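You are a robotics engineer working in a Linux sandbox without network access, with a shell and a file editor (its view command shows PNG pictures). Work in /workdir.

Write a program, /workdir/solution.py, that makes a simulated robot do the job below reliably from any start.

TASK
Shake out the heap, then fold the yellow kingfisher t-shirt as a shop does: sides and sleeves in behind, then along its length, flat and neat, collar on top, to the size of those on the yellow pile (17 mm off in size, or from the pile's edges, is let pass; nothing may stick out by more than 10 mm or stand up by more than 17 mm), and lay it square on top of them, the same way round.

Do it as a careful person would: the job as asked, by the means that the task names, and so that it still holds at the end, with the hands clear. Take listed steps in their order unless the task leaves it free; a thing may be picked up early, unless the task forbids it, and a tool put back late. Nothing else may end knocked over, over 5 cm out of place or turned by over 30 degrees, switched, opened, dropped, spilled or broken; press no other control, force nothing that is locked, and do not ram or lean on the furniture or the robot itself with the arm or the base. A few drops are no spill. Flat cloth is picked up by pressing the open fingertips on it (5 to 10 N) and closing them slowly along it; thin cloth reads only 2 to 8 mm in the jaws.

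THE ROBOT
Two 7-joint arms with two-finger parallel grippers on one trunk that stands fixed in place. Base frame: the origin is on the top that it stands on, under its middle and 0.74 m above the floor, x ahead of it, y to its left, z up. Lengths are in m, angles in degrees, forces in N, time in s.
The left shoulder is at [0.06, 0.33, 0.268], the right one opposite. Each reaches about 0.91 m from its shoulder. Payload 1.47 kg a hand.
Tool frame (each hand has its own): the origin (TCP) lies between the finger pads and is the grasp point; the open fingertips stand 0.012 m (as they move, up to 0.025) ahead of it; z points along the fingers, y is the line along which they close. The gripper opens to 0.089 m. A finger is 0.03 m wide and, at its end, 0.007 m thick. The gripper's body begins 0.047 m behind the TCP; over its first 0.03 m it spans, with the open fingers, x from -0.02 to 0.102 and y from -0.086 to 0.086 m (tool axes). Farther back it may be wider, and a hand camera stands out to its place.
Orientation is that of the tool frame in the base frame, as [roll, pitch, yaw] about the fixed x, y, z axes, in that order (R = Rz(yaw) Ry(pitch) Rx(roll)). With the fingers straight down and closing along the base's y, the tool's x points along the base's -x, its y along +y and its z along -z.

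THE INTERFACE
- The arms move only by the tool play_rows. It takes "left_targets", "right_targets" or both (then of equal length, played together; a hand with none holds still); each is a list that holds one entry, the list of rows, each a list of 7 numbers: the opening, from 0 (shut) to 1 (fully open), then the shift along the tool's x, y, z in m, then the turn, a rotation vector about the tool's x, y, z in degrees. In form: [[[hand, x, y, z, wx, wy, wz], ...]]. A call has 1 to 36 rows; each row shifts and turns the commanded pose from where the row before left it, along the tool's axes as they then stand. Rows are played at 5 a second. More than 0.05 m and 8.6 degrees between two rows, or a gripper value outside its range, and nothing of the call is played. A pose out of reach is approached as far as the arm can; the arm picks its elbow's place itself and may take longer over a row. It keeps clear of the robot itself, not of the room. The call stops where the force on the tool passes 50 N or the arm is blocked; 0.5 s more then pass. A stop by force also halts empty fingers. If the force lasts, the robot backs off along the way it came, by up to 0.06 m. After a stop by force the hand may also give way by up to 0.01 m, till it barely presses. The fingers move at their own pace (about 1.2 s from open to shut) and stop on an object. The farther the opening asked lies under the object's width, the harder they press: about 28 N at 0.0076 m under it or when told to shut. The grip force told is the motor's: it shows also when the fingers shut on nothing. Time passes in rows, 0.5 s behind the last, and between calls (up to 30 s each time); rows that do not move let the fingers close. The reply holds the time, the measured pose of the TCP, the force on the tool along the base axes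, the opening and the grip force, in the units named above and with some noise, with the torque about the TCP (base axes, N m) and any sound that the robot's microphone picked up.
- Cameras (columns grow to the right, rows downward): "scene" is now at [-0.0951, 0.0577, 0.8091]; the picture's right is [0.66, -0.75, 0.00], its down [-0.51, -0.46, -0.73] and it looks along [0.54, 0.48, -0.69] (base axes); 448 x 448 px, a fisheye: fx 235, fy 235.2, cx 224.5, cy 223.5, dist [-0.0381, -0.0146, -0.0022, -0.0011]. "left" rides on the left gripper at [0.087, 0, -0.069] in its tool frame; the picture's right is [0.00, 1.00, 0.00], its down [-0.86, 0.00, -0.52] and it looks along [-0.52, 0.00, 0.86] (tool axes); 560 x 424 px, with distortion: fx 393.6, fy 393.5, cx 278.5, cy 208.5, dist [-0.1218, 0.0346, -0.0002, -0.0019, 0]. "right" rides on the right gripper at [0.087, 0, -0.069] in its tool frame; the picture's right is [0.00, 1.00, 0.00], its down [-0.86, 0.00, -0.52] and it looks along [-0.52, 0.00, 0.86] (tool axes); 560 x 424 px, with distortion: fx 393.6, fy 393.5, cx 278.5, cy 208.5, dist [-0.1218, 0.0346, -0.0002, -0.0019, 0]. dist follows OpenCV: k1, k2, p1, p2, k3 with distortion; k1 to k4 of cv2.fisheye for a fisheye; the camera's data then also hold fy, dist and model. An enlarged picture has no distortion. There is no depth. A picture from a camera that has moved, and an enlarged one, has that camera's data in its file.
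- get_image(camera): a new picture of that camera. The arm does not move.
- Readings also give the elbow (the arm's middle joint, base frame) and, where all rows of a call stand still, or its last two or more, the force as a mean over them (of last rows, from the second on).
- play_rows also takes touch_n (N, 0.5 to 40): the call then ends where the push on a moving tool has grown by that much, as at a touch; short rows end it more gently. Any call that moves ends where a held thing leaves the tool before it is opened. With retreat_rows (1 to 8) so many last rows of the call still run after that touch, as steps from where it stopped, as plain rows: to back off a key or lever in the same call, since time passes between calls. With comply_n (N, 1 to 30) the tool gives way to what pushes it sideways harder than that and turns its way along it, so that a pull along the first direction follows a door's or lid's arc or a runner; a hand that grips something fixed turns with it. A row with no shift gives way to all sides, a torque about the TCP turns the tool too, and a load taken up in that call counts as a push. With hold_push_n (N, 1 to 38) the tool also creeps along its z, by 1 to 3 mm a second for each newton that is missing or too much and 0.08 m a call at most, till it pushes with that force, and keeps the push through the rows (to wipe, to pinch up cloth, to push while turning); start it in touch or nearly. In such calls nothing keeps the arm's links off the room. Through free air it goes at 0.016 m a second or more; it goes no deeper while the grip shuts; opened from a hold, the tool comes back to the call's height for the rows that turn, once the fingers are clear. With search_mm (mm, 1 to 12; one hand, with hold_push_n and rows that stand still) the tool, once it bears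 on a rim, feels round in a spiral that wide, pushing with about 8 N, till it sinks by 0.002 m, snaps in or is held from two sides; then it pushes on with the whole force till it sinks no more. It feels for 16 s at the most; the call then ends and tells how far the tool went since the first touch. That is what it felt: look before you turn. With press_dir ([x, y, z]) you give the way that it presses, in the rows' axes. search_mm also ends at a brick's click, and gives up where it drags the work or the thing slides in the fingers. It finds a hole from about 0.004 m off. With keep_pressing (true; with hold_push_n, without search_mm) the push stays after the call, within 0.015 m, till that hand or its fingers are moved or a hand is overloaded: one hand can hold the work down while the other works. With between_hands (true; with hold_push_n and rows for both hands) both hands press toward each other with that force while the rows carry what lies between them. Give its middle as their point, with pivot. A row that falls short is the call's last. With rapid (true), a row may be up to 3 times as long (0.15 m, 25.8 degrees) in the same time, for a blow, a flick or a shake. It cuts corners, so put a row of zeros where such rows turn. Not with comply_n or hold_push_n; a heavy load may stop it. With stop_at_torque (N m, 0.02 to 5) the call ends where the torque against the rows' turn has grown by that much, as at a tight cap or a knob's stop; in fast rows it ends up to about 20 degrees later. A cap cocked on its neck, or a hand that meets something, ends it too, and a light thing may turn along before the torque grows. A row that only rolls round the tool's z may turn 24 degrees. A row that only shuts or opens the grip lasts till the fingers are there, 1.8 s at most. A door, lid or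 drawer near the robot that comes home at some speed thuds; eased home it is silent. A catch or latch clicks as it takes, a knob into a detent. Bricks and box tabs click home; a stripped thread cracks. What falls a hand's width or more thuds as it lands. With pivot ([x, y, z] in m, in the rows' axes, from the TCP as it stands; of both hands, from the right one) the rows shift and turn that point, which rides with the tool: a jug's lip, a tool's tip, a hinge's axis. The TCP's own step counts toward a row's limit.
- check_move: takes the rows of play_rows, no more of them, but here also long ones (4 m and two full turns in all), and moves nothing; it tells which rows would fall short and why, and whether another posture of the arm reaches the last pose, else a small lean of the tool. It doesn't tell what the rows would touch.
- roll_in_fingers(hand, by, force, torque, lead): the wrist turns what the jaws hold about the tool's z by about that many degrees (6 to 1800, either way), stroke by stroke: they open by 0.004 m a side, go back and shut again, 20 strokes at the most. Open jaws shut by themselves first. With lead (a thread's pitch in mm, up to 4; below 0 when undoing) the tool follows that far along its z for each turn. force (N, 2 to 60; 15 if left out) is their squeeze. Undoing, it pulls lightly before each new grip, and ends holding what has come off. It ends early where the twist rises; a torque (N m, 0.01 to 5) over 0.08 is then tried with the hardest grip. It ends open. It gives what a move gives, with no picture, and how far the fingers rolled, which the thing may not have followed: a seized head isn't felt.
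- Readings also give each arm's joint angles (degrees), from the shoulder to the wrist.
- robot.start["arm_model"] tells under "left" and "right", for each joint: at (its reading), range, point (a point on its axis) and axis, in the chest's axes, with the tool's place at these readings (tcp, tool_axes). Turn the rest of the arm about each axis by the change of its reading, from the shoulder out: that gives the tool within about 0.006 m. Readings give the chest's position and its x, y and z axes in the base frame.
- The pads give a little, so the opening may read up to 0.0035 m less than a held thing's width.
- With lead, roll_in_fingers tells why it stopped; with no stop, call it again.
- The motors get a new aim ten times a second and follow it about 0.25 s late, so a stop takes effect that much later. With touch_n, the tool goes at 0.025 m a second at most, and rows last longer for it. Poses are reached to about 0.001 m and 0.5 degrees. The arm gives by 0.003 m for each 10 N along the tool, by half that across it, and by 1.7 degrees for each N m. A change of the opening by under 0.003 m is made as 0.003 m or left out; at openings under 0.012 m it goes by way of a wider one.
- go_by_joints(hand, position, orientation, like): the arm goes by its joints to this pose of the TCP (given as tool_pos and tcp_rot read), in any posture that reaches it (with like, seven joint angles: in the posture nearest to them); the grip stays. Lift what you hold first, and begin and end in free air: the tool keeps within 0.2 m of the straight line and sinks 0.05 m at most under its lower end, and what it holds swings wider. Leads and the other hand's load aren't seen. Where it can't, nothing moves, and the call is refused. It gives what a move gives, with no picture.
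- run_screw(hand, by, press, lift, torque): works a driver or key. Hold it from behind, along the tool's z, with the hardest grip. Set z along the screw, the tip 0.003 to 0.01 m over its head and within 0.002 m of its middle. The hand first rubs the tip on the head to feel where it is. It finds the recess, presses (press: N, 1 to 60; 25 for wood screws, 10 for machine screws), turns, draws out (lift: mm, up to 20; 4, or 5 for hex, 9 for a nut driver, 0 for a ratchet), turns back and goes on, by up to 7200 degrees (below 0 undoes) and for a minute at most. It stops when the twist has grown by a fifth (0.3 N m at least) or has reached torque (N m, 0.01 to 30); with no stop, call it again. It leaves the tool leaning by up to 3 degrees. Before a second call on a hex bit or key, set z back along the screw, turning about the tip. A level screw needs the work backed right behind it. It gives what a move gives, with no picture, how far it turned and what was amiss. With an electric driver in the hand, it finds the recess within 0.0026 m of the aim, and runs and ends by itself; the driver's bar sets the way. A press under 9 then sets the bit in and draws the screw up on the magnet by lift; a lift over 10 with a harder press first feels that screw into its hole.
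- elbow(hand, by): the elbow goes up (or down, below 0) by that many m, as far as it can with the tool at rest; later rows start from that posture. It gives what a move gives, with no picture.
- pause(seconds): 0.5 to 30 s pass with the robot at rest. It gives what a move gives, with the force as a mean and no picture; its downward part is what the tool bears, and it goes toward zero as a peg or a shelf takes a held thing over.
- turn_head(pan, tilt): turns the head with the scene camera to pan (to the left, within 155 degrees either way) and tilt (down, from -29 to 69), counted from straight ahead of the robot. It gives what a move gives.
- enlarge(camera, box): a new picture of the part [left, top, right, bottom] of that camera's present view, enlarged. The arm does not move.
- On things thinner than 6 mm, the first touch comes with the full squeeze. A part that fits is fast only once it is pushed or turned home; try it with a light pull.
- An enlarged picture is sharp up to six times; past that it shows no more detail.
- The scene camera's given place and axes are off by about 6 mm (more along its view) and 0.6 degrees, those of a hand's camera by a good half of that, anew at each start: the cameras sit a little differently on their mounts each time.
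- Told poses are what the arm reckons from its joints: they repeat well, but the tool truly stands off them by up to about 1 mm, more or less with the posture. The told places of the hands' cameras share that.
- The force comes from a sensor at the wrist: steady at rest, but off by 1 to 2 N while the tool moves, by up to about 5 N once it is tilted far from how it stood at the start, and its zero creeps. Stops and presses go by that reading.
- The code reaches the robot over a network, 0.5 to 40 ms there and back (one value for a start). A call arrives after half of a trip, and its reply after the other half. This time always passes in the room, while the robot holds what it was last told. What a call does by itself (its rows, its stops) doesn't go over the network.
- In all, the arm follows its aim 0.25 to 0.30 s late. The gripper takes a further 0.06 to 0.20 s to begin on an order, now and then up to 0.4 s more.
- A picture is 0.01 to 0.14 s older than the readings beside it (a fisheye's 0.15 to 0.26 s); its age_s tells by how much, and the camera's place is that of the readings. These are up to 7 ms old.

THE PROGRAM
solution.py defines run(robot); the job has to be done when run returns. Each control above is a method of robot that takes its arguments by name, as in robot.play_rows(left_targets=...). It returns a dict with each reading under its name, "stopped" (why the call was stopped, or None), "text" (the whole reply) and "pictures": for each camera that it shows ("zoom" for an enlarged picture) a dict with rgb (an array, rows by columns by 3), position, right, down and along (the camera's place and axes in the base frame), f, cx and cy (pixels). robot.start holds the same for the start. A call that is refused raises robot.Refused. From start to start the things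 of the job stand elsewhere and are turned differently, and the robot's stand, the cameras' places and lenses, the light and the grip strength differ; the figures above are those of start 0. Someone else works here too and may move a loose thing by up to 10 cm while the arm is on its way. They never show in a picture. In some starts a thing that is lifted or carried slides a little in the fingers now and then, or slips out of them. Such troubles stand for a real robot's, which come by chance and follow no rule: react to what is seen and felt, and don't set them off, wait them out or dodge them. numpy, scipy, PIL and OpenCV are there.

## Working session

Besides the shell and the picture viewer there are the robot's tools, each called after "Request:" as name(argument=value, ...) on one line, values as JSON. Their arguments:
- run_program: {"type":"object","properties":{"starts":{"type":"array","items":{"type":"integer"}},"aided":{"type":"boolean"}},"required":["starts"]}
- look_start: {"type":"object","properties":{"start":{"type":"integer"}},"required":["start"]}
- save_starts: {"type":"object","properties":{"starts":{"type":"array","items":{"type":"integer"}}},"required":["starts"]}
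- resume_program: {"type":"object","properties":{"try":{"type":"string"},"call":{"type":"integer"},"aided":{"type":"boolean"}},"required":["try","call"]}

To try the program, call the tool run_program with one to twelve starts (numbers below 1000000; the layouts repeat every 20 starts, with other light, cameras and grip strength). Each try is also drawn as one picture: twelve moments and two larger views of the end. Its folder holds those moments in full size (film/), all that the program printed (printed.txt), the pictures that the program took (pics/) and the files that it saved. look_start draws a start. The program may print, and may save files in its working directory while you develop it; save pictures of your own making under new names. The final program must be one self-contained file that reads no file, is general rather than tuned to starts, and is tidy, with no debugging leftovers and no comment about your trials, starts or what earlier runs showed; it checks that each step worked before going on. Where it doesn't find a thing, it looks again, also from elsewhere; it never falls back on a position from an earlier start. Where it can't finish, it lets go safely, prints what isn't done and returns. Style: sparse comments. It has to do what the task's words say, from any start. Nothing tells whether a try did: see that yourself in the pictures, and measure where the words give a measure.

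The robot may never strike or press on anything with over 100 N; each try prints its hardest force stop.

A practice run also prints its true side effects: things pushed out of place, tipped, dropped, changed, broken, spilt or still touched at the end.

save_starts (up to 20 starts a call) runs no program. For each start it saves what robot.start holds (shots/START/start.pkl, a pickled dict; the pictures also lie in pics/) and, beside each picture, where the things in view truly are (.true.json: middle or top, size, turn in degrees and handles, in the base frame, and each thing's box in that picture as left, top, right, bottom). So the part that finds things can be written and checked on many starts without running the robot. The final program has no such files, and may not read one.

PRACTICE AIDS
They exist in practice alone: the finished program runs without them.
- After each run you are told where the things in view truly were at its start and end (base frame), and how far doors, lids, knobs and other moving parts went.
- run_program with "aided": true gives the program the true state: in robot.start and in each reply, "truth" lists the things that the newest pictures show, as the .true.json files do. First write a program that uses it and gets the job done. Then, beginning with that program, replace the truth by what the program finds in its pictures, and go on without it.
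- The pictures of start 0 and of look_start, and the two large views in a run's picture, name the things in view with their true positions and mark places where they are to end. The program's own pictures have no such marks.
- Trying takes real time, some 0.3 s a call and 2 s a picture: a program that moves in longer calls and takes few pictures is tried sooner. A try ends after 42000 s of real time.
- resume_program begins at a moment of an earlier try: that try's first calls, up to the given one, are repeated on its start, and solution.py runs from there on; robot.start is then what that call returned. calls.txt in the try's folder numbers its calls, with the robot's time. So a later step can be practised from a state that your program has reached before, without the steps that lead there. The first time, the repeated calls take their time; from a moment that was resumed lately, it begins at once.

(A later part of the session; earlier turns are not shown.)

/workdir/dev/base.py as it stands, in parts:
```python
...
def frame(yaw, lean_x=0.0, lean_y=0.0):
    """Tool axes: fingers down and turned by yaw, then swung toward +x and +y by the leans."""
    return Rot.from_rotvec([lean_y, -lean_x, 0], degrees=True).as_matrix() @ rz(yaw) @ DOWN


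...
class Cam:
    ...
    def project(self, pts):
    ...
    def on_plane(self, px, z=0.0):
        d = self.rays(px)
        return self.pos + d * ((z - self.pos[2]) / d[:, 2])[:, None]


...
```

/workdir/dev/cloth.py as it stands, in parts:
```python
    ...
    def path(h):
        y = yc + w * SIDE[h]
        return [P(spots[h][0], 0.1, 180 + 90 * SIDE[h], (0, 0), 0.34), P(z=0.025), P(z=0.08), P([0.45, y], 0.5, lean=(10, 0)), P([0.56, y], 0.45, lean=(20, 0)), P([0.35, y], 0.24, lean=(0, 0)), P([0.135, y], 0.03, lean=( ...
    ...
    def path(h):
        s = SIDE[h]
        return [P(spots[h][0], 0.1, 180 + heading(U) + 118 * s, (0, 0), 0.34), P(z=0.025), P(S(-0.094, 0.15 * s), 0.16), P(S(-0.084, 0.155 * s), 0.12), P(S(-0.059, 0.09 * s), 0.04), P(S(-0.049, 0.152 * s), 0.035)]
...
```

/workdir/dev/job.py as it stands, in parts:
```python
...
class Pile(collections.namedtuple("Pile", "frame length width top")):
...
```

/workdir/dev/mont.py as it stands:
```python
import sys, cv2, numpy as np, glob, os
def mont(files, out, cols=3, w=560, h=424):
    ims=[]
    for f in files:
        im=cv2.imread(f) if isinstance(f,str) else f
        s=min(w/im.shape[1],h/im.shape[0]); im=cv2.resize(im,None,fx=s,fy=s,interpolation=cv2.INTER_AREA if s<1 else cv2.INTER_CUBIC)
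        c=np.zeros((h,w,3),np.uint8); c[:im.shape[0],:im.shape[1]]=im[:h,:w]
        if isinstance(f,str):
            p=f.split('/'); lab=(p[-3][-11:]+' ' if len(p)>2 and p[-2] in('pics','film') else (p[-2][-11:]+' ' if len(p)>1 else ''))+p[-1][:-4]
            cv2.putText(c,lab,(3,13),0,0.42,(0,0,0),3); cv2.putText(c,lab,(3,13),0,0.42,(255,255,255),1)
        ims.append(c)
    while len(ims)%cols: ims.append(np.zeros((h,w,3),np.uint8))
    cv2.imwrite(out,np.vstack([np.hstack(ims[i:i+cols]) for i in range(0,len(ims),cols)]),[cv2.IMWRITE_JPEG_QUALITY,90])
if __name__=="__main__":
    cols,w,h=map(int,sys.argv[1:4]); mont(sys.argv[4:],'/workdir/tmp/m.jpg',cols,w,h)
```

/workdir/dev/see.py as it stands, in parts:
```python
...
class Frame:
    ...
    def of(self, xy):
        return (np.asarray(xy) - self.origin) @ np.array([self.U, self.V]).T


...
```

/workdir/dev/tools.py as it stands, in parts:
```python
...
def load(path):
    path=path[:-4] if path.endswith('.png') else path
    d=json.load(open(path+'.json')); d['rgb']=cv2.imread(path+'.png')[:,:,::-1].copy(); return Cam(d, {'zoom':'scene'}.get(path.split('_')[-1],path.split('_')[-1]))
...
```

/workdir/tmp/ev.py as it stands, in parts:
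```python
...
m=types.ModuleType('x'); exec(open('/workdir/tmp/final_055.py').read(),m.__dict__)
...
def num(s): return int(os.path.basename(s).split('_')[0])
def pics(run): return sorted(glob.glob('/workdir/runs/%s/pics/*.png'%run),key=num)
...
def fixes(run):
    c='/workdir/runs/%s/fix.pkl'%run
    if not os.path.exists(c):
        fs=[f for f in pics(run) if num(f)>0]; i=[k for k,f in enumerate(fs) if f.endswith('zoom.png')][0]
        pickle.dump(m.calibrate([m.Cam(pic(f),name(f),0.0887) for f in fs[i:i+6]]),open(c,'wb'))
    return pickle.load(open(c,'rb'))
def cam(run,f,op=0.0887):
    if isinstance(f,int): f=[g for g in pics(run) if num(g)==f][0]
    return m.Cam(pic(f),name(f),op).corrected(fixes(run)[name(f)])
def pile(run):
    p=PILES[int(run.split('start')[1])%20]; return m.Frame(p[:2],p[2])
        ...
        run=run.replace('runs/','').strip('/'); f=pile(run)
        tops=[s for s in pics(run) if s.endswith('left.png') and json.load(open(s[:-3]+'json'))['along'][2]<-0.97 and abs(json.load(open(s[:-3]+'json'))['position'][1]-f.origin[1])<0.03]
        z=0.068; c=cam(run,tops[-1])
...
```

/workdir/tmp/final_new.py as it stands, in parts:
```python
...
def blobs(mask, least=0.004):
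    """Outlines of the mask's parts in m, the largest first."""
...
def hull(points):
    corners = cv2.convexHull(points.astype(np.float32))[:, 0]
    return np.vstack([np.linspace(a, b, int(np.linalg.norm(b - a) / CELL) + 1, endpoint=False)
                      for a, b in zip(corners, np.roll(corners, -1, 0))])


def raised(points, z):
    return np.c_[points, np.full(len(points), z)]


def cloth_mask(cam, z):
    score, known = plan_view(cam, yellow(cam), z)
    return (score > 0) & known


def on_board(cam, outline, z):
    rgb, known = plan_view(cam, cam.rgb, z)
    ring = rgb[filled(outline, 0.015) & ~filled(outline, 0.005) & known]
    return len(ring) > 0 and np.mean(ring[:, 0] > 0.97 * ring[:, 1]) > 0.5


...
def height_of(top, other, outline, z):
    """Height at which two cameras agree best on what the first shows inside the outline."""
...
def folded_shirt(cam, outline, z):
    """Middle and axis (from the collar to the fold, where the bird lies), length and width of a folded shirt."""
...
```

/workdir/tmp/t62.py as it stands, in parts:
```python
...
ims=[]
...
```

Request:
run_program(starts=[900,901,902,903,905,906,908,912,913,917,918,919])

```text
start 900: the program ran to its end; ended at 349 s after 177 calls; force stops 0; side effects: none; picture: runs/057_start900/film.png
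truly, at the start (base frame, m): yellow kingfisher t-shirt middle [0.281, 0.093, 0.032], its own corners (two of the hem, then the upper outer ends) [[0.285, 0.014, 0.001], [0.276, 0.086, 0.001], [0.379, 0.142, 0.001], [0.204, 0.038, 0.001]], the middle of its top edge [0.303, 0.177, 0.005], 21% lying open; folded yellow t-shirt middle [0.368, 0.393, 0.043], turned 86.0 degrees; folded yellow t-shirt middle [0.358, 0.394, 0.022], turned 84.0 degrees; shirt ware board middle [0.363, 0.389, 0.006], turned 85.0 degrees
truly, at the end (base frame, m): yellow kingfisher t-shirt middle [0.393, 0.39, 0.065], its own corners (two of the hem, then the upper outer ends) [[0.319, 0.393, 0.057], [0.319, 0.406, 0.06], [0.395, 0.357, 0.064], [0.412, 0.443, 0.067]], the middle of its top edge [0.272, 0.385, 0.055], 27% lying open; folded yellow t-shirt middle [0.368, 0.393, 0.043], turned 86.0 degrees; folded yellow t-shirt middle [0.358, 0.394, 0.022], turned 84.0 degrees; shirt ware board middle [0.363, 0.389, 0.006], turned 85.0 degrees

start 901: the program ran to its end; ended at 396 s after 194 calls; force stops 0; side effects: none; picture: runs/057_start901/film.png
truly, at the start (base frame, m): yellow kingfisher t-shirt middle [0.299, 0.087, 0.032], its own corners (two of the hem, then the upper outer ends) [[0.295, 0.166, 0.001], [0.304, 0.094, 0.001], [0.201, 0.038, 0.001], [0.376, 0.142, 0.001]], the middle of its top edge [0.277, 0.003, 0.005], 20% lying open; folded yellow t-shirt middle [0.341, 0.427, 0.043], turned 96.0 degrees; folded yellow t-shirt middle [0.329, 0.418, 0.022], turned 94.0 degrees; shirt ware board middle [0.337, 0.422, 0.006], turned 95.0 degrees
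truly, at the end (base frame, m): yellow kingfisher t-shirt middle [0.362, 0.428, 0.064], its own corners (two of the hem, then the upper outer ends) [[0.28, 0.412, 0.06], [0.271, 0.442, 0.064], [0.394, 0.384, 0.062], [0.344, 0.492, 0.069]], the middle of its top edge [0.239, 0.426, 0.055], 27% lying open; folded yellow t-shirt middle [0.341, 0.427, 0.043], turned 96.0 degrees; folded yellow t-shirt middle [0.329, 0.418, 0.022], turned 94.0 degrees; shirt ware board middle [0.337, 0.422, 0.006], turned 95.0 degrees

start 902: the program ran to its end; ended at 361 s after 182 calls; force stops 0; side effects: none; picture: runs/057_start902/film.png
truly, at the start (base frame, m): yellow kingfisher t-shirt middle [0.281, 0.093, 0.032], its own corners (two of the hem, then the upper outer ends) [[0.285, 0.014, 0.001], [0.276, 0.086, 0.001], [0.379, 0.142, 0.001], [0.204, 0.038, 0.001]], the middle of its top edge [0.303, 0.177, 0.005], 21% lying open; folded yellow t-shirt middle [0.366, 0.402, 0.043], turned 95.0 degrees; folded yellow t-shirt middle [0.354, 0.394, 0.022], turned 93.0 degrees; shirt ware board middle [0.361, 0.397, 0.006], turned 94.0 degrees
truly, at the end (base frame, m): yellow kingfisher t-shirt middle [0.384, 0.407, 0.065], its own corners (two of the hem, then the upper outer ends) [[0.308, 0.39, 0.061], [0.278, 0.418, 0.063], [0.403, 0.361, 0.064], [0.376, 0.42, 0.071]], the middle of its top edge [0.258, 0.406, 0.055], 29% lying open; folded yellow t-shirt middle [0.366, 0.402, 0.043], turned 95.0 degrees; folded yellow t-shirt middle [0.354, 0.394, 0.022], turned 93.0 degrees; shirt ware board middle [0.361, 0.397, 0.006], turned 94.0 degrees

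start 903: the program ran to its end; ended at 361 s after 181 calls; force stops 0; side effects: none; picture: runs/057_start903/film.png
truly, at the start (base frame, m): yellow kingfisher t-shirt middle [0.281, 0.093, 0.032], its own corners (two of the hem, then the upper outer ends) [[0.285, 0.014, 0.001], [0.276, 0.086, 0.001], [0.379, 0.142, 0.001], [0.204, 0.038, 0.001]], the middle of its top edge [0.303, 0.177, 0.005], 21% lying open; folded yellow t-shirt middle [0.34, 0.417, 0.043], turned 104.0 degrees; folded yellow t-shirt middle [0.33, 0.405, 0.022], turned 102.0 degrees; shirt ware board middle [0.336, 0.411, 0.006], turned 103.0 degrees
truly, at the end (base frame, m): yellow kingfisher t-shirt middle [0.357, 0.42, 0.064], its own corners (two of the hem, then the upper outer ends) [[0.285, 0.393, 0.063], [0.253, 0.433, 0.061], [0.395, 0.387, 0.063], [0.319, 0.463, 0.068]], the middle of its top edge [0.23, 0.403, 0.056], 29% lying open; folded yellow t-shirt middle [0.34, 0.417, 0.043], turned 104.0 degrees; folded yellow t-shirt middle [0.33, 0.405, 0.022], turned 102.0 degrees; shirt ware board middle [0.336, 0.411, 0.006], turned 103.0 degrees

start 905: the program ran to its end; ended at 400 s after 196 calls; force stops 0; side effects: none; picture: runs/057_start905/film.png
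truly, at the start (base frame, m): yellow kingfisher t-shirt middle [0.299, 0.087, 0.032], its own corners (two of the hem, then the upper outer ends) [[0.295, 0.166, 0.001], [0.304, 0.094, 0.001], [0.201, 0.038, 0.001], [0.376, 0.142, 0.001]], the middle of its top edge [0.277, 0.003, 0.005], 20% lying open; folded yellow t-shirt middle [0.339, 0.43, 0.043], turned 95.0 degrees; folded yellow t-shirt middle [0.327, 0.422, 0.022], turned 92.0 degrees; shirt ware board middle [0.334, 0.424, 0.006], turned 94.0 degrees
truly, at the end (base frame, m): yellow kingfisher t-shirt middle [0.359, 0.432, 0.064], its own corners (two of the hem, then the upper outer ends) [[0.251, 0.41, 0.064], [0.252, 0.46, 0.062], [0.355, 0.398, 0.064], [0.367, 0.485, 0.07]], the middle of its top edge [0.241, 0.408, 0.062], 27% lying open; folded yellow t-shirt middle [0.339, 0.43, 0.043], turned 95.0 degrees; folded yellow t-shirt middle [0.327, 0.422, 0.022], turned 92.0 degrees; shirt ware board middle [0.334, 0.425, 0.006], turned 94.0 degrees

start 906: the program ran to its end; ended at 1019 s after 526 calls; force stops 0; side effects: none; picture: runs/057_start906/film.png
truly, at the start (base frame, m): yellow kingfisher t-shirt middle [0.281, 0.093, 0.032], its own corners (two of the hem, then the upper outer ends) [[0.285, 0.014, 0.001], [0.276, 0.086, 0.001], [0.379, 0.142, 0.001], [0.204, 0.038, 0.001]], the middle of its top edge [0.303, 0.177, 0.005], 21% lying open; folded yellow t-shirt middle [0.358, 0.394, 0.043], turned 86.0 degrees; folded yellow t-shirt middle [0.348, 0.394, 0.022], turned 84.0 degrees; shirt ware board middle [0.352, 0.39, 0.006], turned 85.0 degrees
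truly, at the end (base frame, m): yellow kingfisher t-shirt middle [0.364, 0.39, 0.066], its own corners (two of the hem, then the upper outer ends) [[0.269, 0.387, 0.067], [0.265, 0.436, 0.07], [0.389, 0.338, 0.062], [0.39, 0.382, 0.069]], the middle of its top edge [0.252, 0.421, 0.061], 26% lying open; folded yellow t-shirt middle [0.358, 0.394, 0.043], turned 86.0 degrees; folded yellow t-shirt middle [0.348, 0.394, 0.022], turned 84.0 degrees; shirt ware board middle [0.352, 0.39, 0.006], turned 85.0 degrees
Not done: the shirt is not square with the pile's edges

start 908: the program ran to its end; ended at 359 s after 178 calls; force stops 0; side effects: none; picture: runs/057_start908/film.png
truly, at the start (base frame, m): yellow kingfisher t-shirt middle [0.281, 0.093, 0.032], its own corners (two of the hem, then the upper outer ends) [[0.285, 0.014, 0.001], [0.276, 0.086, 0.001], [0.379, 0.142, 0.001], [0.204, 0.038, 0.001]], the middle of its top edge [0.303, 0.177, 0.005], 21% lying open; folded yellow t-shirt middle [0.351, 0.397, 0.043], turned 87.0 degrees; folded yellow t-shirt middle [0.341, 0.397, 0.022], turned 84.0 degrees; shirt ware board middle [0.345, 0.393, 0.006], turned 86.0 degrees
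truly, at the end (base frame, m): yellow kingfisher t-shirt middle [0.371, 0.397, 0.064], its own corners (two of the hem, then the upper outer ends) [[0.271, 0.383, 0.057], [0.261, 0.437, 0.062], [0.366, 0.347, 0.063], [0.372, 0.458, 0.069]], the middle of its top edge [0.254, 0.401, 0.057], 28% lying open; folded yellow t-shirt middle [0.351, 0.397, 0.043], turned 87.0 degrees; folded yellow t-shirt middle [0.341, 0.397, 0.022], turned 84.0 degrees; shirt ware board middle [0.345, 0.393, 0.006], turned 86.0 degrees

start 912: the program ran to its end; ended at 1844 s after 954 calls; force stops 0; side effects: none; picture: runs/057_start912/film.png
truly, at the start (base frame, m): yellow kingfisher t-shirt middle [0.299, 0.087, 0.032], its own corners (two of the hem, then the upper outer ends) [[0.295, 0.166, 0.001], [0.304, 0.094, 0.001], [0.201, 0.038, 0.001], [0.376, 0.142, 0.001]], the middle of its top edge [0.277, 0.003, 0.005], 20% lying open; folded yellow t-shirt middle [0.358, 0.388, 0.043], turned 88.0 degrees; folded yellow t-shirt middle [0.348, 0.387, 0.022], turned 85.0 degrees; shirt ware board middle [0.353, 0.384, 0.006], turned 87.0 degrees
truly, at the end (base frame, m): yellow kingfisher t-shirt middle [0.373, 0.394, 0.064], its own corners (two of the hem, then the upper outer ends) [[0.269, 0.374, 0.064], [0.279, 0.414, 0.061], [0.323, 0.372, 0.068], [0.377, 0.447, 0.069]], the middle of its top edge [0.257, 0.382, 0.061], 27% lying open; folded yellow t-shirt middle [0.358, 0.388, 0.043], turned 88.0 degrees; folded yellow t-shirt middle [0.348, 0.387, 0.022], turned 85.0 degrees; shirt ware board middle [0.353, 0.384, 0.006], turned 87.0 degrees

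start 913: the program ran to its end; ended at 398 s after 193 calls; force stops 0; side effects: none; picture: runs/057_start913/film.png
truly, at the start (base frame, m): yellow kingfisher t-shirt middle [0.299, 0.087, 0.032], its own corners (two of the hem, then the upper outer ends) [[0.295, 0.166, 0.001], [0.304, 0.094, 0.001], [0.201, 0.038, 0.001], [0.376, 0.142, 0.001]], the middle of its top edge [0.277, 0.003, 0.005], 20% lying open; folded yellow t-shirt middle [0.338, 0.424, 0.043], turned 94.0 degrees; folded yellow t-shirt middle [0.326, 0.417, 0.022], turned 91.0 degrees; shirt ware board middle [0.333, 0.419, 0.006], turned 93.0 degrees
truly, at the end (base frame, m): yellow kingfisher t-shirt middle [0.355, 0.427, 0.064], its own corners (two of the hem, then the upper outer ends) [[0.271, 0.416, 0.066], [0.238, 0.466, 0.059], [0.386, 0.388, 0.065], [0.337, 0.491, 0.075]], the middle of its top edge [0.235, 0.423, 0.055], 28% lying open; folded yellow t-shirt middle [0.338, 0.424, 0.043], turned 94.0 degrees; folded yellow t-shirt middle [0.326, 0.417, 0.022], turned 91.0 degrees; shirt ware board middle [0.333, 0.419, 0.006], turned 93.0 degrees

start 917: the program ran to its end; ended at 396 s after 196 calls; force stops 0; side effects: none; picture: runs/057_start917/film.png
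truly, at the start (base frame, m): yellow kingfisher t-shirt middle [0.299, 0.087, 0.032], its own corners (two of the hem, then the upper outer ends) [[0.295, 0.166, 0.001], [0.304, 0.094, 0.001], [0.201, 0.038, 0.001], [0.376, 0.142, 0.001]], the middle of its top edge [0.277, 0.003, 0.005], 20% lying open; folded yellow t-shirt middle [0.337, 0.408, 0.043], turned 91.0 degrees; folded yellow t-shirt middle [0.327, 0.405, 0.022], turned 88.0 degrees; shirt ware board middle [0.332, 0.404, 0.006], turned 90.0 degrees
truly, at the end (base frame, m): yellow kingfisher t-shirt middle [0.346, 0.413, 0.064], its own corners (two of the hem, then the upper outer ends) [[0.257, 0.406, 0.059], [0.243, 0.434, 0.064], [0.355, 0.386, 0.065], [0.343, 0.474, 0.07]], the middle of its top edge [0.226, 0.404, 0.055], 27% lying open; folded yellow t-shirt middle [0.337, 0.409, 0.043], turned 91.0 degrees; folded yellow t-shirt middle [0.327, 0.405, 0.022], turned 88.0 degrees; shirt ware board middle [0.332, 0.404, 0.006], turned 90.0 degrees

start 918: the program ran to its end; ended at 422 s after 210 calls; force stops 0; side effects: none; picture: runs/057_start918/film.png
truly, at the start (base frame, m): yellow kingfisher t-shirt middle [0.299, 0.087, 0.032], its own corners (two of the hem, then the upper outer ends) [[0.295, 0.166, 0.001], [0.304, 0.094, 0.001], [0.201, 0.038, 0.001], [0.376, 0.142, 0.001]], the middle of its top edge [0.277, 0.003, 0.005], 20% lying open; folded yellow t-shirt middle [0.335, 0.392, 0.043], turned 97.0 degrees; folded yellow t-shirt middle [0.323, 0.383, 0.022], turned 94.0 degrees; shirt ware board middle [0.33, 0.387, 0.006], turned 95.0 degrees
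truly, at the end (base frame, m): yellow kingfisher t-shirt middle [0.356, 0.397, 0.065], its own corners (two of the hem, then the upper outer ends) [[0.273, 0.377, 0.057], [0.277, 0.408, 0.058], [0.36, 0.339, 0.063], [0.345, 0.453, 0.069]], the middle of its top edge [0.232, 0.381, 0.055], 27% lying open; folded yellow t-shirt middle [0.335, 0.392, 0.043], turned 97.0 degrees; folded yellow t-shirt middle [0.323, 0.383, 0.022], turned 94.0 degrees; shirt ware board middle [0.33, 0.387, 0.006], turned 95.0 degrees

start 919: the program ran to its end; ended at 426 s after 219 calls; force stops 0; side effects: none; picture: runs/057_start919/film.png
truly, at the start (base frame, m): yellow kingfisher t-shirt middle [0.281, 0.093, 0.032], its own corners (two of the hem, then the upper outer ends) [[0.285, 0.014, 0.001], [0.276, 0.086, 0.001], [0.379, 0.142, 0.001], [0.204, 0.038, 0.001]], the middle of its top edge [0.303, 0.177, 0.005], 21% lying open; folded yellow t-shirt middle [0.339, 0.413, 0.043], turned 91.0 degrees; folded yellow t-shirt middle [0.329, 0.409, 0.022], turned 88.0 degrees; shirt ware board middle [0.334, 0.408, 0.006], turned 89.0 degrees
truly, at the end (base frame, m): yellow kingfisher t-shirt middle [0.356, 0.404, 0.064], its own corners (two of the hem, then the upper outer ends) [[0.281, 0.416, 0.065], [0.249, 0.449, 0.064], [0.343, 0.37, 0.064], [0.386, 0.445, 0.072]], the middle of its top edge [0.237, 0.399, 0.055], 28% lying open; folded yellow t-shirt middle [0.339, 0.413, 0.043], turned 91.0 degrees; folded yellow t-shirt middle [0.329, 0.409, 0.022], turned 88.0 degrees; shirt ware board middle [0.334, 0.408, 0.006], turned 89.0 degrees
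```

```bash
cd /workdir; python3 tmp/ev.py runs/057_*
```

```text
057_start900 pic 205 u -108  122 v  -96   91 W 187 L 230 [170, 173, 181, 185, 181] 
057_start901 pic 225 u -109  121 v  -97   94 W 191 L 231 [172, 173, 184, 186, 182] 
057_start902 pic 211 u -115  120 v  -98  105 W 203 L 235 [176, 186, 197, 201, 191] 
057_start903 pic 213 u -120  115 v  -98   96 W 194 L 235 [176, 183, 189, 191, 184] 
057_start905 pic 228 u -108  120 v  -96   94 W 190 L 227 [178, 181, 184, 189, 187] 
057_start906 pic 567 u -126  105 v  -91   93 W 183 L 231 [180, 180, 178, 177, 173] Not done: the shirt is not square with the pile's edges
057_start908 pic 206 u -112  119 v  -94   99 W 193 L 230 [178, 185, 189, 192, 187] 
057_start912 pic 993 u -113  114 v  -89   99 W 188 L 228 [182, 185, 186, 187, 184] 
057_start913 pic 225 u -110  114 v  -93   95 W 189 L 224 [177, 184, 187, 186, 184] 
057_start917 pic 226 u -117  105 v  -89  102 W 191 L 223 [178, 187, 189, 189, 182] 
057_start918 pic 242 u -111  116 v  -89   93 W 182 L 227 [171, 174, 178, 180, 174] 
057_start919 pic 250 u -116  115 v -109   91 W 199 L 231 [180, 190, 195, 197, 185] 
```

View /workdir/tmp/m.jpg

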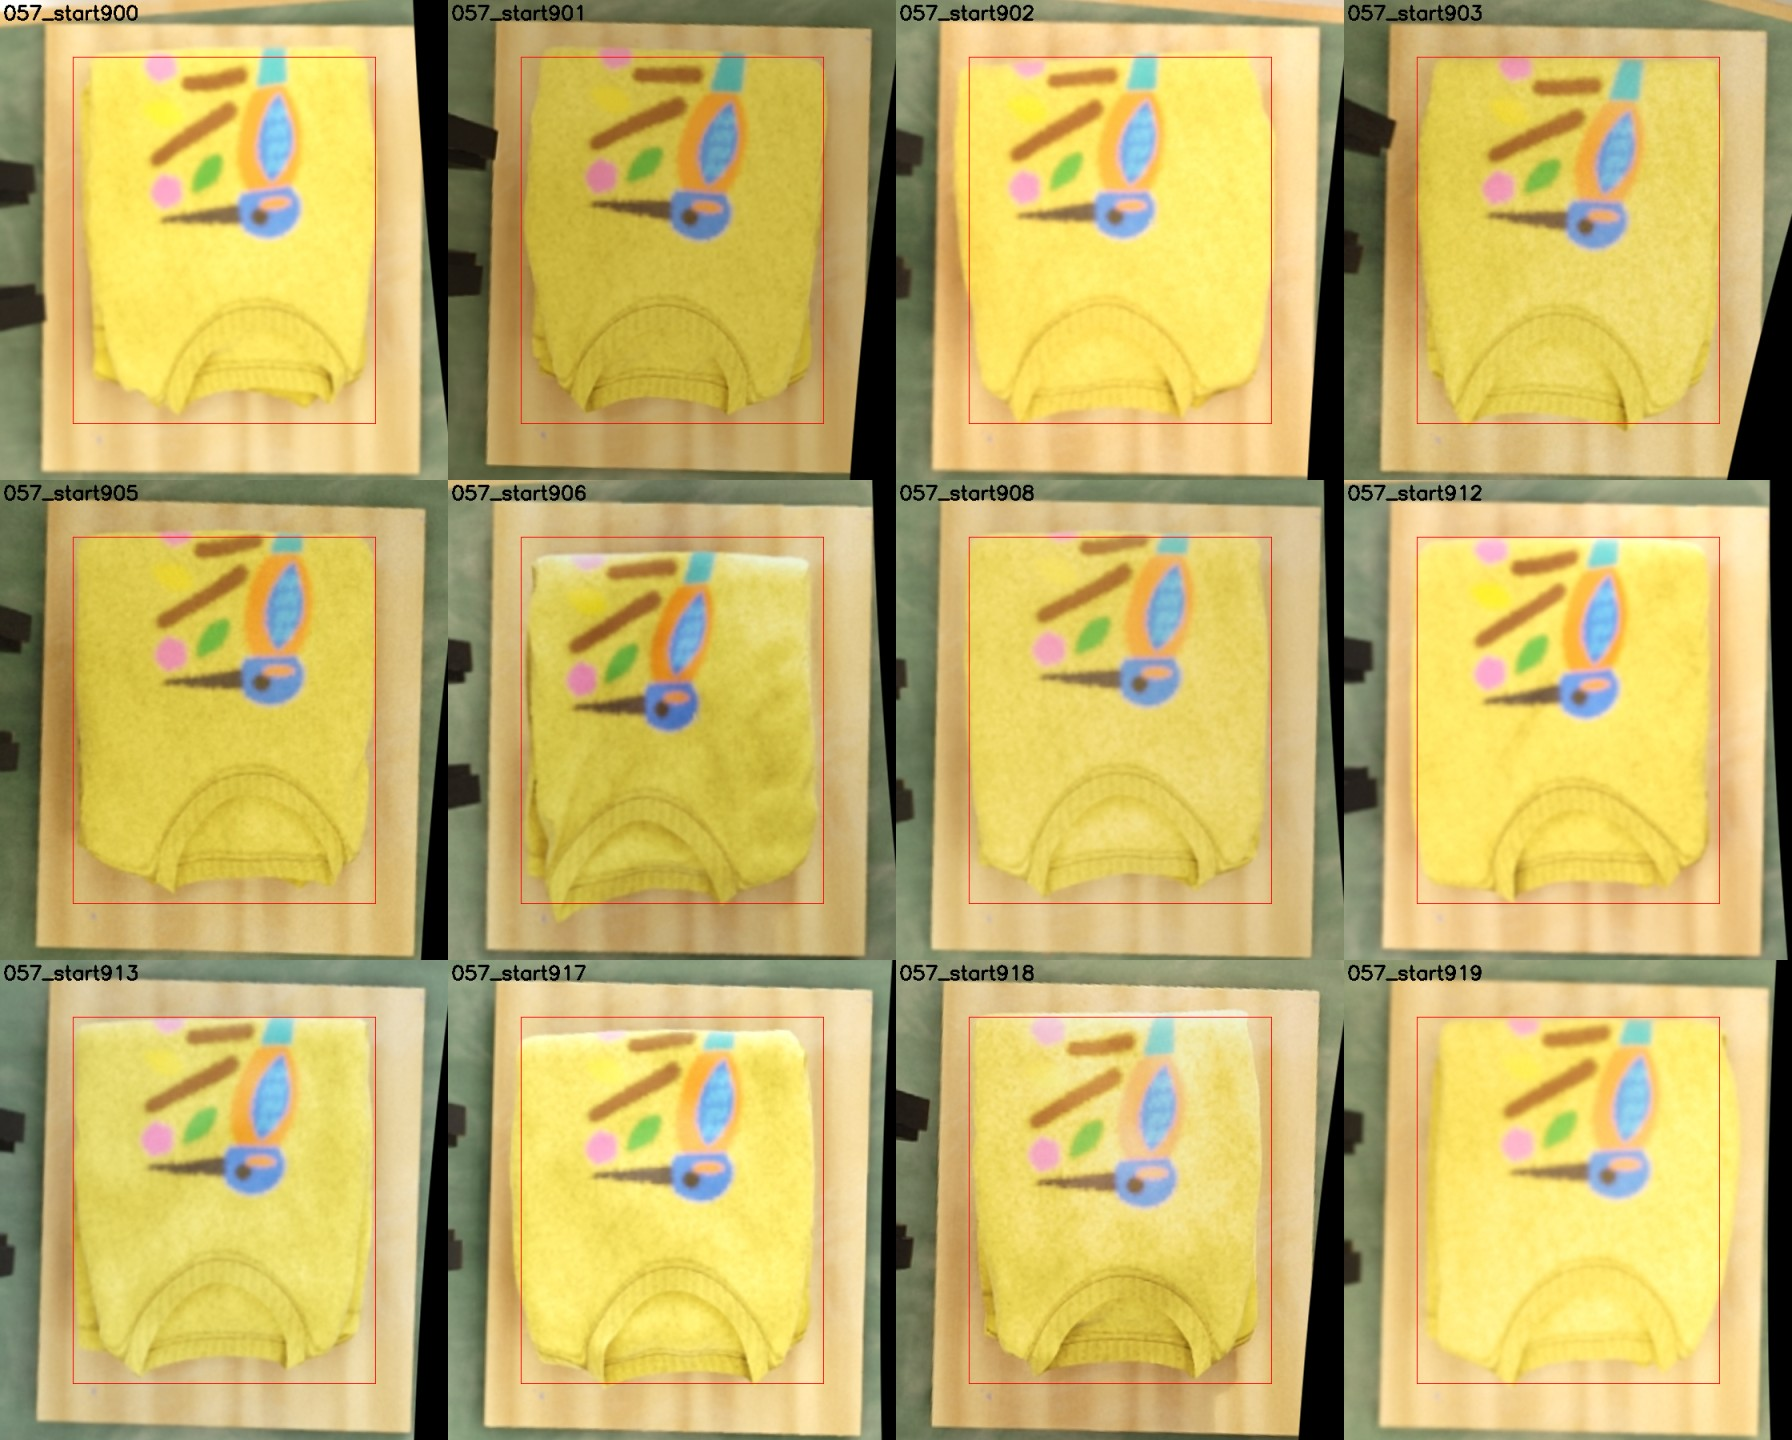

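```bash
cd /workdir && cat tmp/t62.py; cat > tmp/t71.py <<'EOF'
import sys; sys.path.insert(0,'/workdir/tmp')
from ev import *
run=sys.argv[1].replace('runs/','').strip('/'); a,b=int(sys.argv[2]),int(sys.argv[3]); f=pile(run); ims=[]
for s in pics(run):
    if not a<=num(s)<=b: continue
    j=json.load(open(s[:-3]+'json'))
    if s.endswith('zoom.png') or (s.endswith('left.png') and j['along'][2]<-0.97 and abs(j['position'][1]-f.origin[1])<0.03):
        im=cv2.resize(cv2.imread(s),(220,220),interpolation=cv2.INTER_AREA); cv2.putText(im,str(num(s)),(4,18),0,0.6,(0,0,255),2); ims.append(im)
print(len(ims)); mont.mont(ims,'/workdir/tmp/m.jpg',8,220,220)
EOF
python3 tmp/t71.py 057_start906 15 600
```

```text
import sys; sys.path.insert(0,'/workdir/tmp')
from ev import *
run=sys.argv[1].replace('runs/','')
ims=[]
for f in pics(run):
    if f.endswith('zoom.png') and num(f)>int(sys.argv[2]):
        im=cv2.imread(f); im=cv2.resize(im,(400,400)); cv2.putText(im,str(num(f)),(4,24),0,0.8,(0,0,255),2); ims.append(im)
mont.mont(ims[:20],'/workdir/tmp/m.jpg',5,340,340)
65
```

View /workdir/tmp/m.jpg

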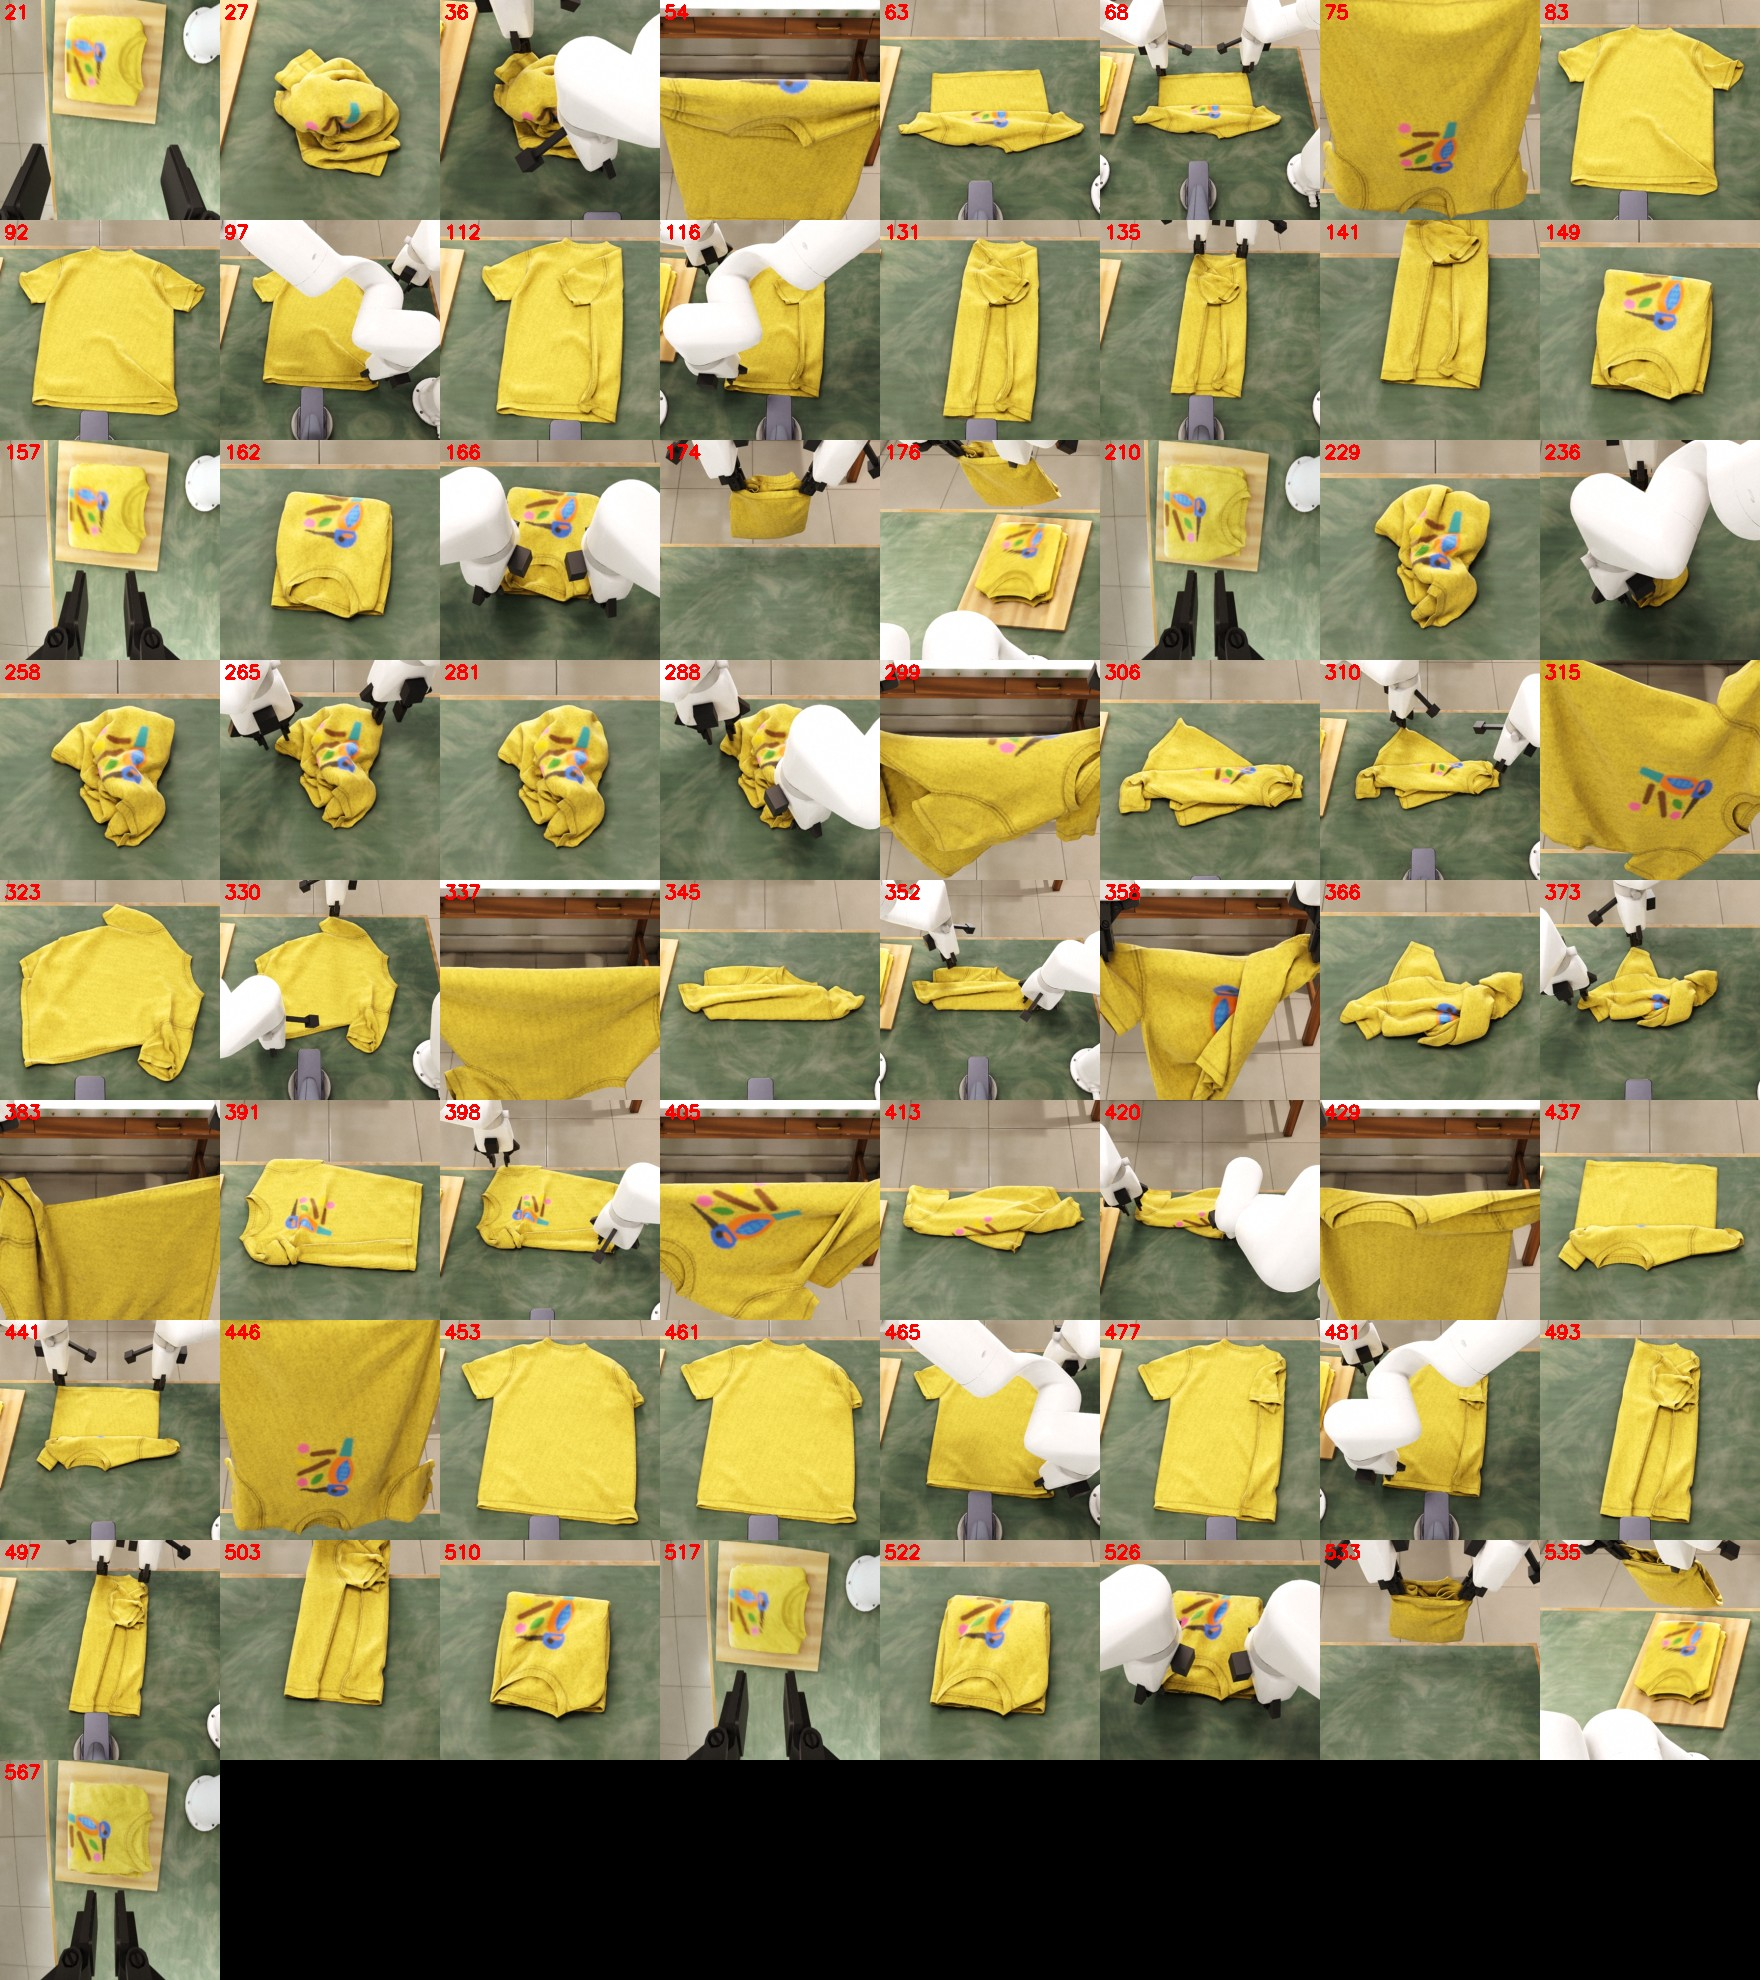

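```bash
cd /workdir && python3 - <<'EOF'
import sys; sys.path.insert(0,'/workdir/tmp')
from ev import *
ims=[]
for run in ['057_start%d'%n for n in (900,901,902,903,905,906,908,912,913,917,918,919)]:
    f=pile(run)
    J={s:json.load(open(s[:-3]+'json')) for s in pics(run) if s.endswith('left.png')}
    L=[s for s in J if J[s]['along'][2]<-0.97]
    P=None
    for k,s in enumerate(L):
        if abs(J[s]['position'][1]-f.origin[1])>0.035: continue
        c=cam(run,s)
        if k+1<len(L) and num(L[k+1])-num(s)<=4 and abs(J[L[k+1]]['position'][1]-f.origin[1]+0.12)<0.03:
            o=[m.hull(o) for o in m.blobs(m.cloth_mask(c,0.05),0.01) if m.on_board(c,o,0.05)][0]
            z=m.height_of(c,cam(run,L[k+1]),o,0.05)
            P=m.Pile(*m.folded_shirt(c,m.hull(c.on_plane(c.project(m.raised(o,0.05)),z)[:,:2]),z),z)
            print(run,num(s),'pile err',(1000*f.of(P.frame.origin)).round(1),round(P.frame.angle-f.angle,1),np.round(P[1:],4))
        elif P and num(s)>150:
            o=[o for o in m.blobs(m.cloth_mask(c,P.top+0.02),0.01) if np.linalg.norm(o.mean(0)-f.origin)<0.1][0]
            uv=P.frame.of(o); over=np.r_[uv.max(0),-uv.min(0)]-np.array([P.length,P.width]*2)/2
            z=0.068; o=[o for o in m.blobs(m.cloth_mask(c,z),0.01) if np.linalg.norm(o.mean(0)-f.origin)<0.1][0]; uv=f.of(o)
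            print('     ',num(s),'over',(1000*over).round(),'true over',(1000*(np.r_[uv.max(0),-uv.min(0)]-[.1145,.0945]*2)).round())
            if run[-3:] in('906','912'):
                u,v=np.meshgrid(np.arange(0.15,-0.15,-0.0005),np.arange(0.14,-0.14,-0.0005),indexing='ij')
                pts=np.dstack([f.origin+u[...,None]*f.U+v[...,None]*f.V,np.full(u.shape,z)])
                im=np.ascontiguousarray(cv2.remap(c.rgb,c.project(pts).astype(np.float32),None,cv2.INTER_LINEAR)[:,:,::-1])
                cv2.rectangle(im,(280-189,300-229),(280+189,300+229),(0,0,255),1); cv2.putText(im,run+' %d'%num(s),(4,24),0,0.8,(0,0,0),2); ims.append(im)
mont.mont(ims,'/workdir/tmp/m2.jpg',4,448,480)
EOF
python3 tmp/t71.py 057_start912 15 520
```

```text
057_start900 21 pile err [-0.6 -2. ] 1.1 [0.2226 0.1806 0.044 ]
057_start900 154 pile err [-0.4 -2.4] 1.6 [0.2232 0.1818 0.042 ]
      205 over [12.  2. -3.  5.] true over [ 7. -4. -6.  2.]
057_start901 21 pile err [ 0.8 -1.8] -0.7 [0.2192 0.1801 0.045 ]
057_start901 174 pile err [ 0.7 -1.6] -0.3 [0.2199 0.18   0.044 ]
      225 over [12.  6.  1.  6.] true over [ 7. -1. -5.  3.]
057_start902 21 pile err [-1.  -0.4] 0.4 [0.2213 0.1801 0.048 ]
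057_start902 157 pile err [-0.4 -0.5] 0.2 [0.2203 0.1802 0.048 ]
      211 over [10. 15.  4.  7.] true over [ 6. 10.  1.  3.]
057_start903 21 pile err [-1.4 -0.6] -0.2 [0.2208 0.1812 0.045 ]
057_start903 157 pile err [-2.  -0.9] -0.1 [0.2195 0.1793 0.049 ]
      213 over [7. 7. 8. 7.] true over [1. 2. 5. 3.]
057_start905 21 pile err [ 0.6 -1.2] -0.9 [0.2192 0.1801 0.047 ]
057_start905 174 pile err [ 0.1 -1.1] -1.3 [0.2188 0.1797 0.047 ]
      228 over [10.  6.  0.  4.] true over [ 5. -0. -7.  1.]
057_start906 21 pile err [-0.9 -1.5] -0.0 [0.2194 0.1805 0.047 ]
057_start906 157 pile err [-0.4 -1.9] -0.5 [0.2184 0.1809 0.047 ]
      210 over [ 8. 19. -2. -3.] true over [ 2. 12. -7. -6.]
057_start906 517 pile err [-0.4 -1.3] -0.7 [0.2188 0.1802 0.047 ]
      567 over [-4.  4. 17. -0.] true over [-10.  -2.  12.  -4.]
057_start908 21 pile err [-1.2 -0.2] 0.6 [0.2237 0.1828 0.043 ]
057_start908 153 pile err [-0.5 -0.5] -0.2 [0.2222 0.1821 0.046 ]
      206 over [9. 9. 0. 3.] true over [ 4.  5. -3. -1.]
057_start912 21 pile err [-0.2 -2.1] -0.9 [0.2178 0.1791 0.048 ]
057_start912 944 pile err [-0.1 -2. ] -0.8 [0.2193 0.1801 0.046 ]
      993 over [ 5. 12.  4. -3.] true over [-0.  4. -1. -6.]
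057_start913 21 pile err [ 1.6 -1. ] -1.1 [0.2192 0.1808 0.043 ]
057_start913 175 pile err [ 1.2 -0.8] -1.8 [0.2196 0.1808 0.042 ]
      225 over [6. 8. 5. 3.] true over [-0.  1. -5. -1.]
057_start917 21 pile err [ 0.4 -1.1] -0.8 [0.2174 0.1799 0.046 ]
057_start917 173 pile err [-0.4 -0.8] -1.5 [0.2185 0.1802 0.045 ]
      226 over [-2. 14.  9. -2.] true over [-9.  7.  3. -5.]
057_start918 21 pile err [-2.8 -0.8] -1.6 [0.2157 0.1799 0.046 ]
057_start918 190 pile err [-2.5 -1. ] -1.3 [0.2155 0.1805 0.046 ]
      242 over [10.  6.  1. -2.] true over [ 1. -1. -4. -5.]
057_start919 21 pile err [ 0.2 -1.4] -0.2 [0.2198 0.1796 0.05  ]
057_start919 197 pile err [ 0.5 -1.2] -0.9 [0.2209 0.1812 0.047 ]
      250 over [ 5.  1.  7. 16.] true over [ 0. -4.  2. 14.]
71
```

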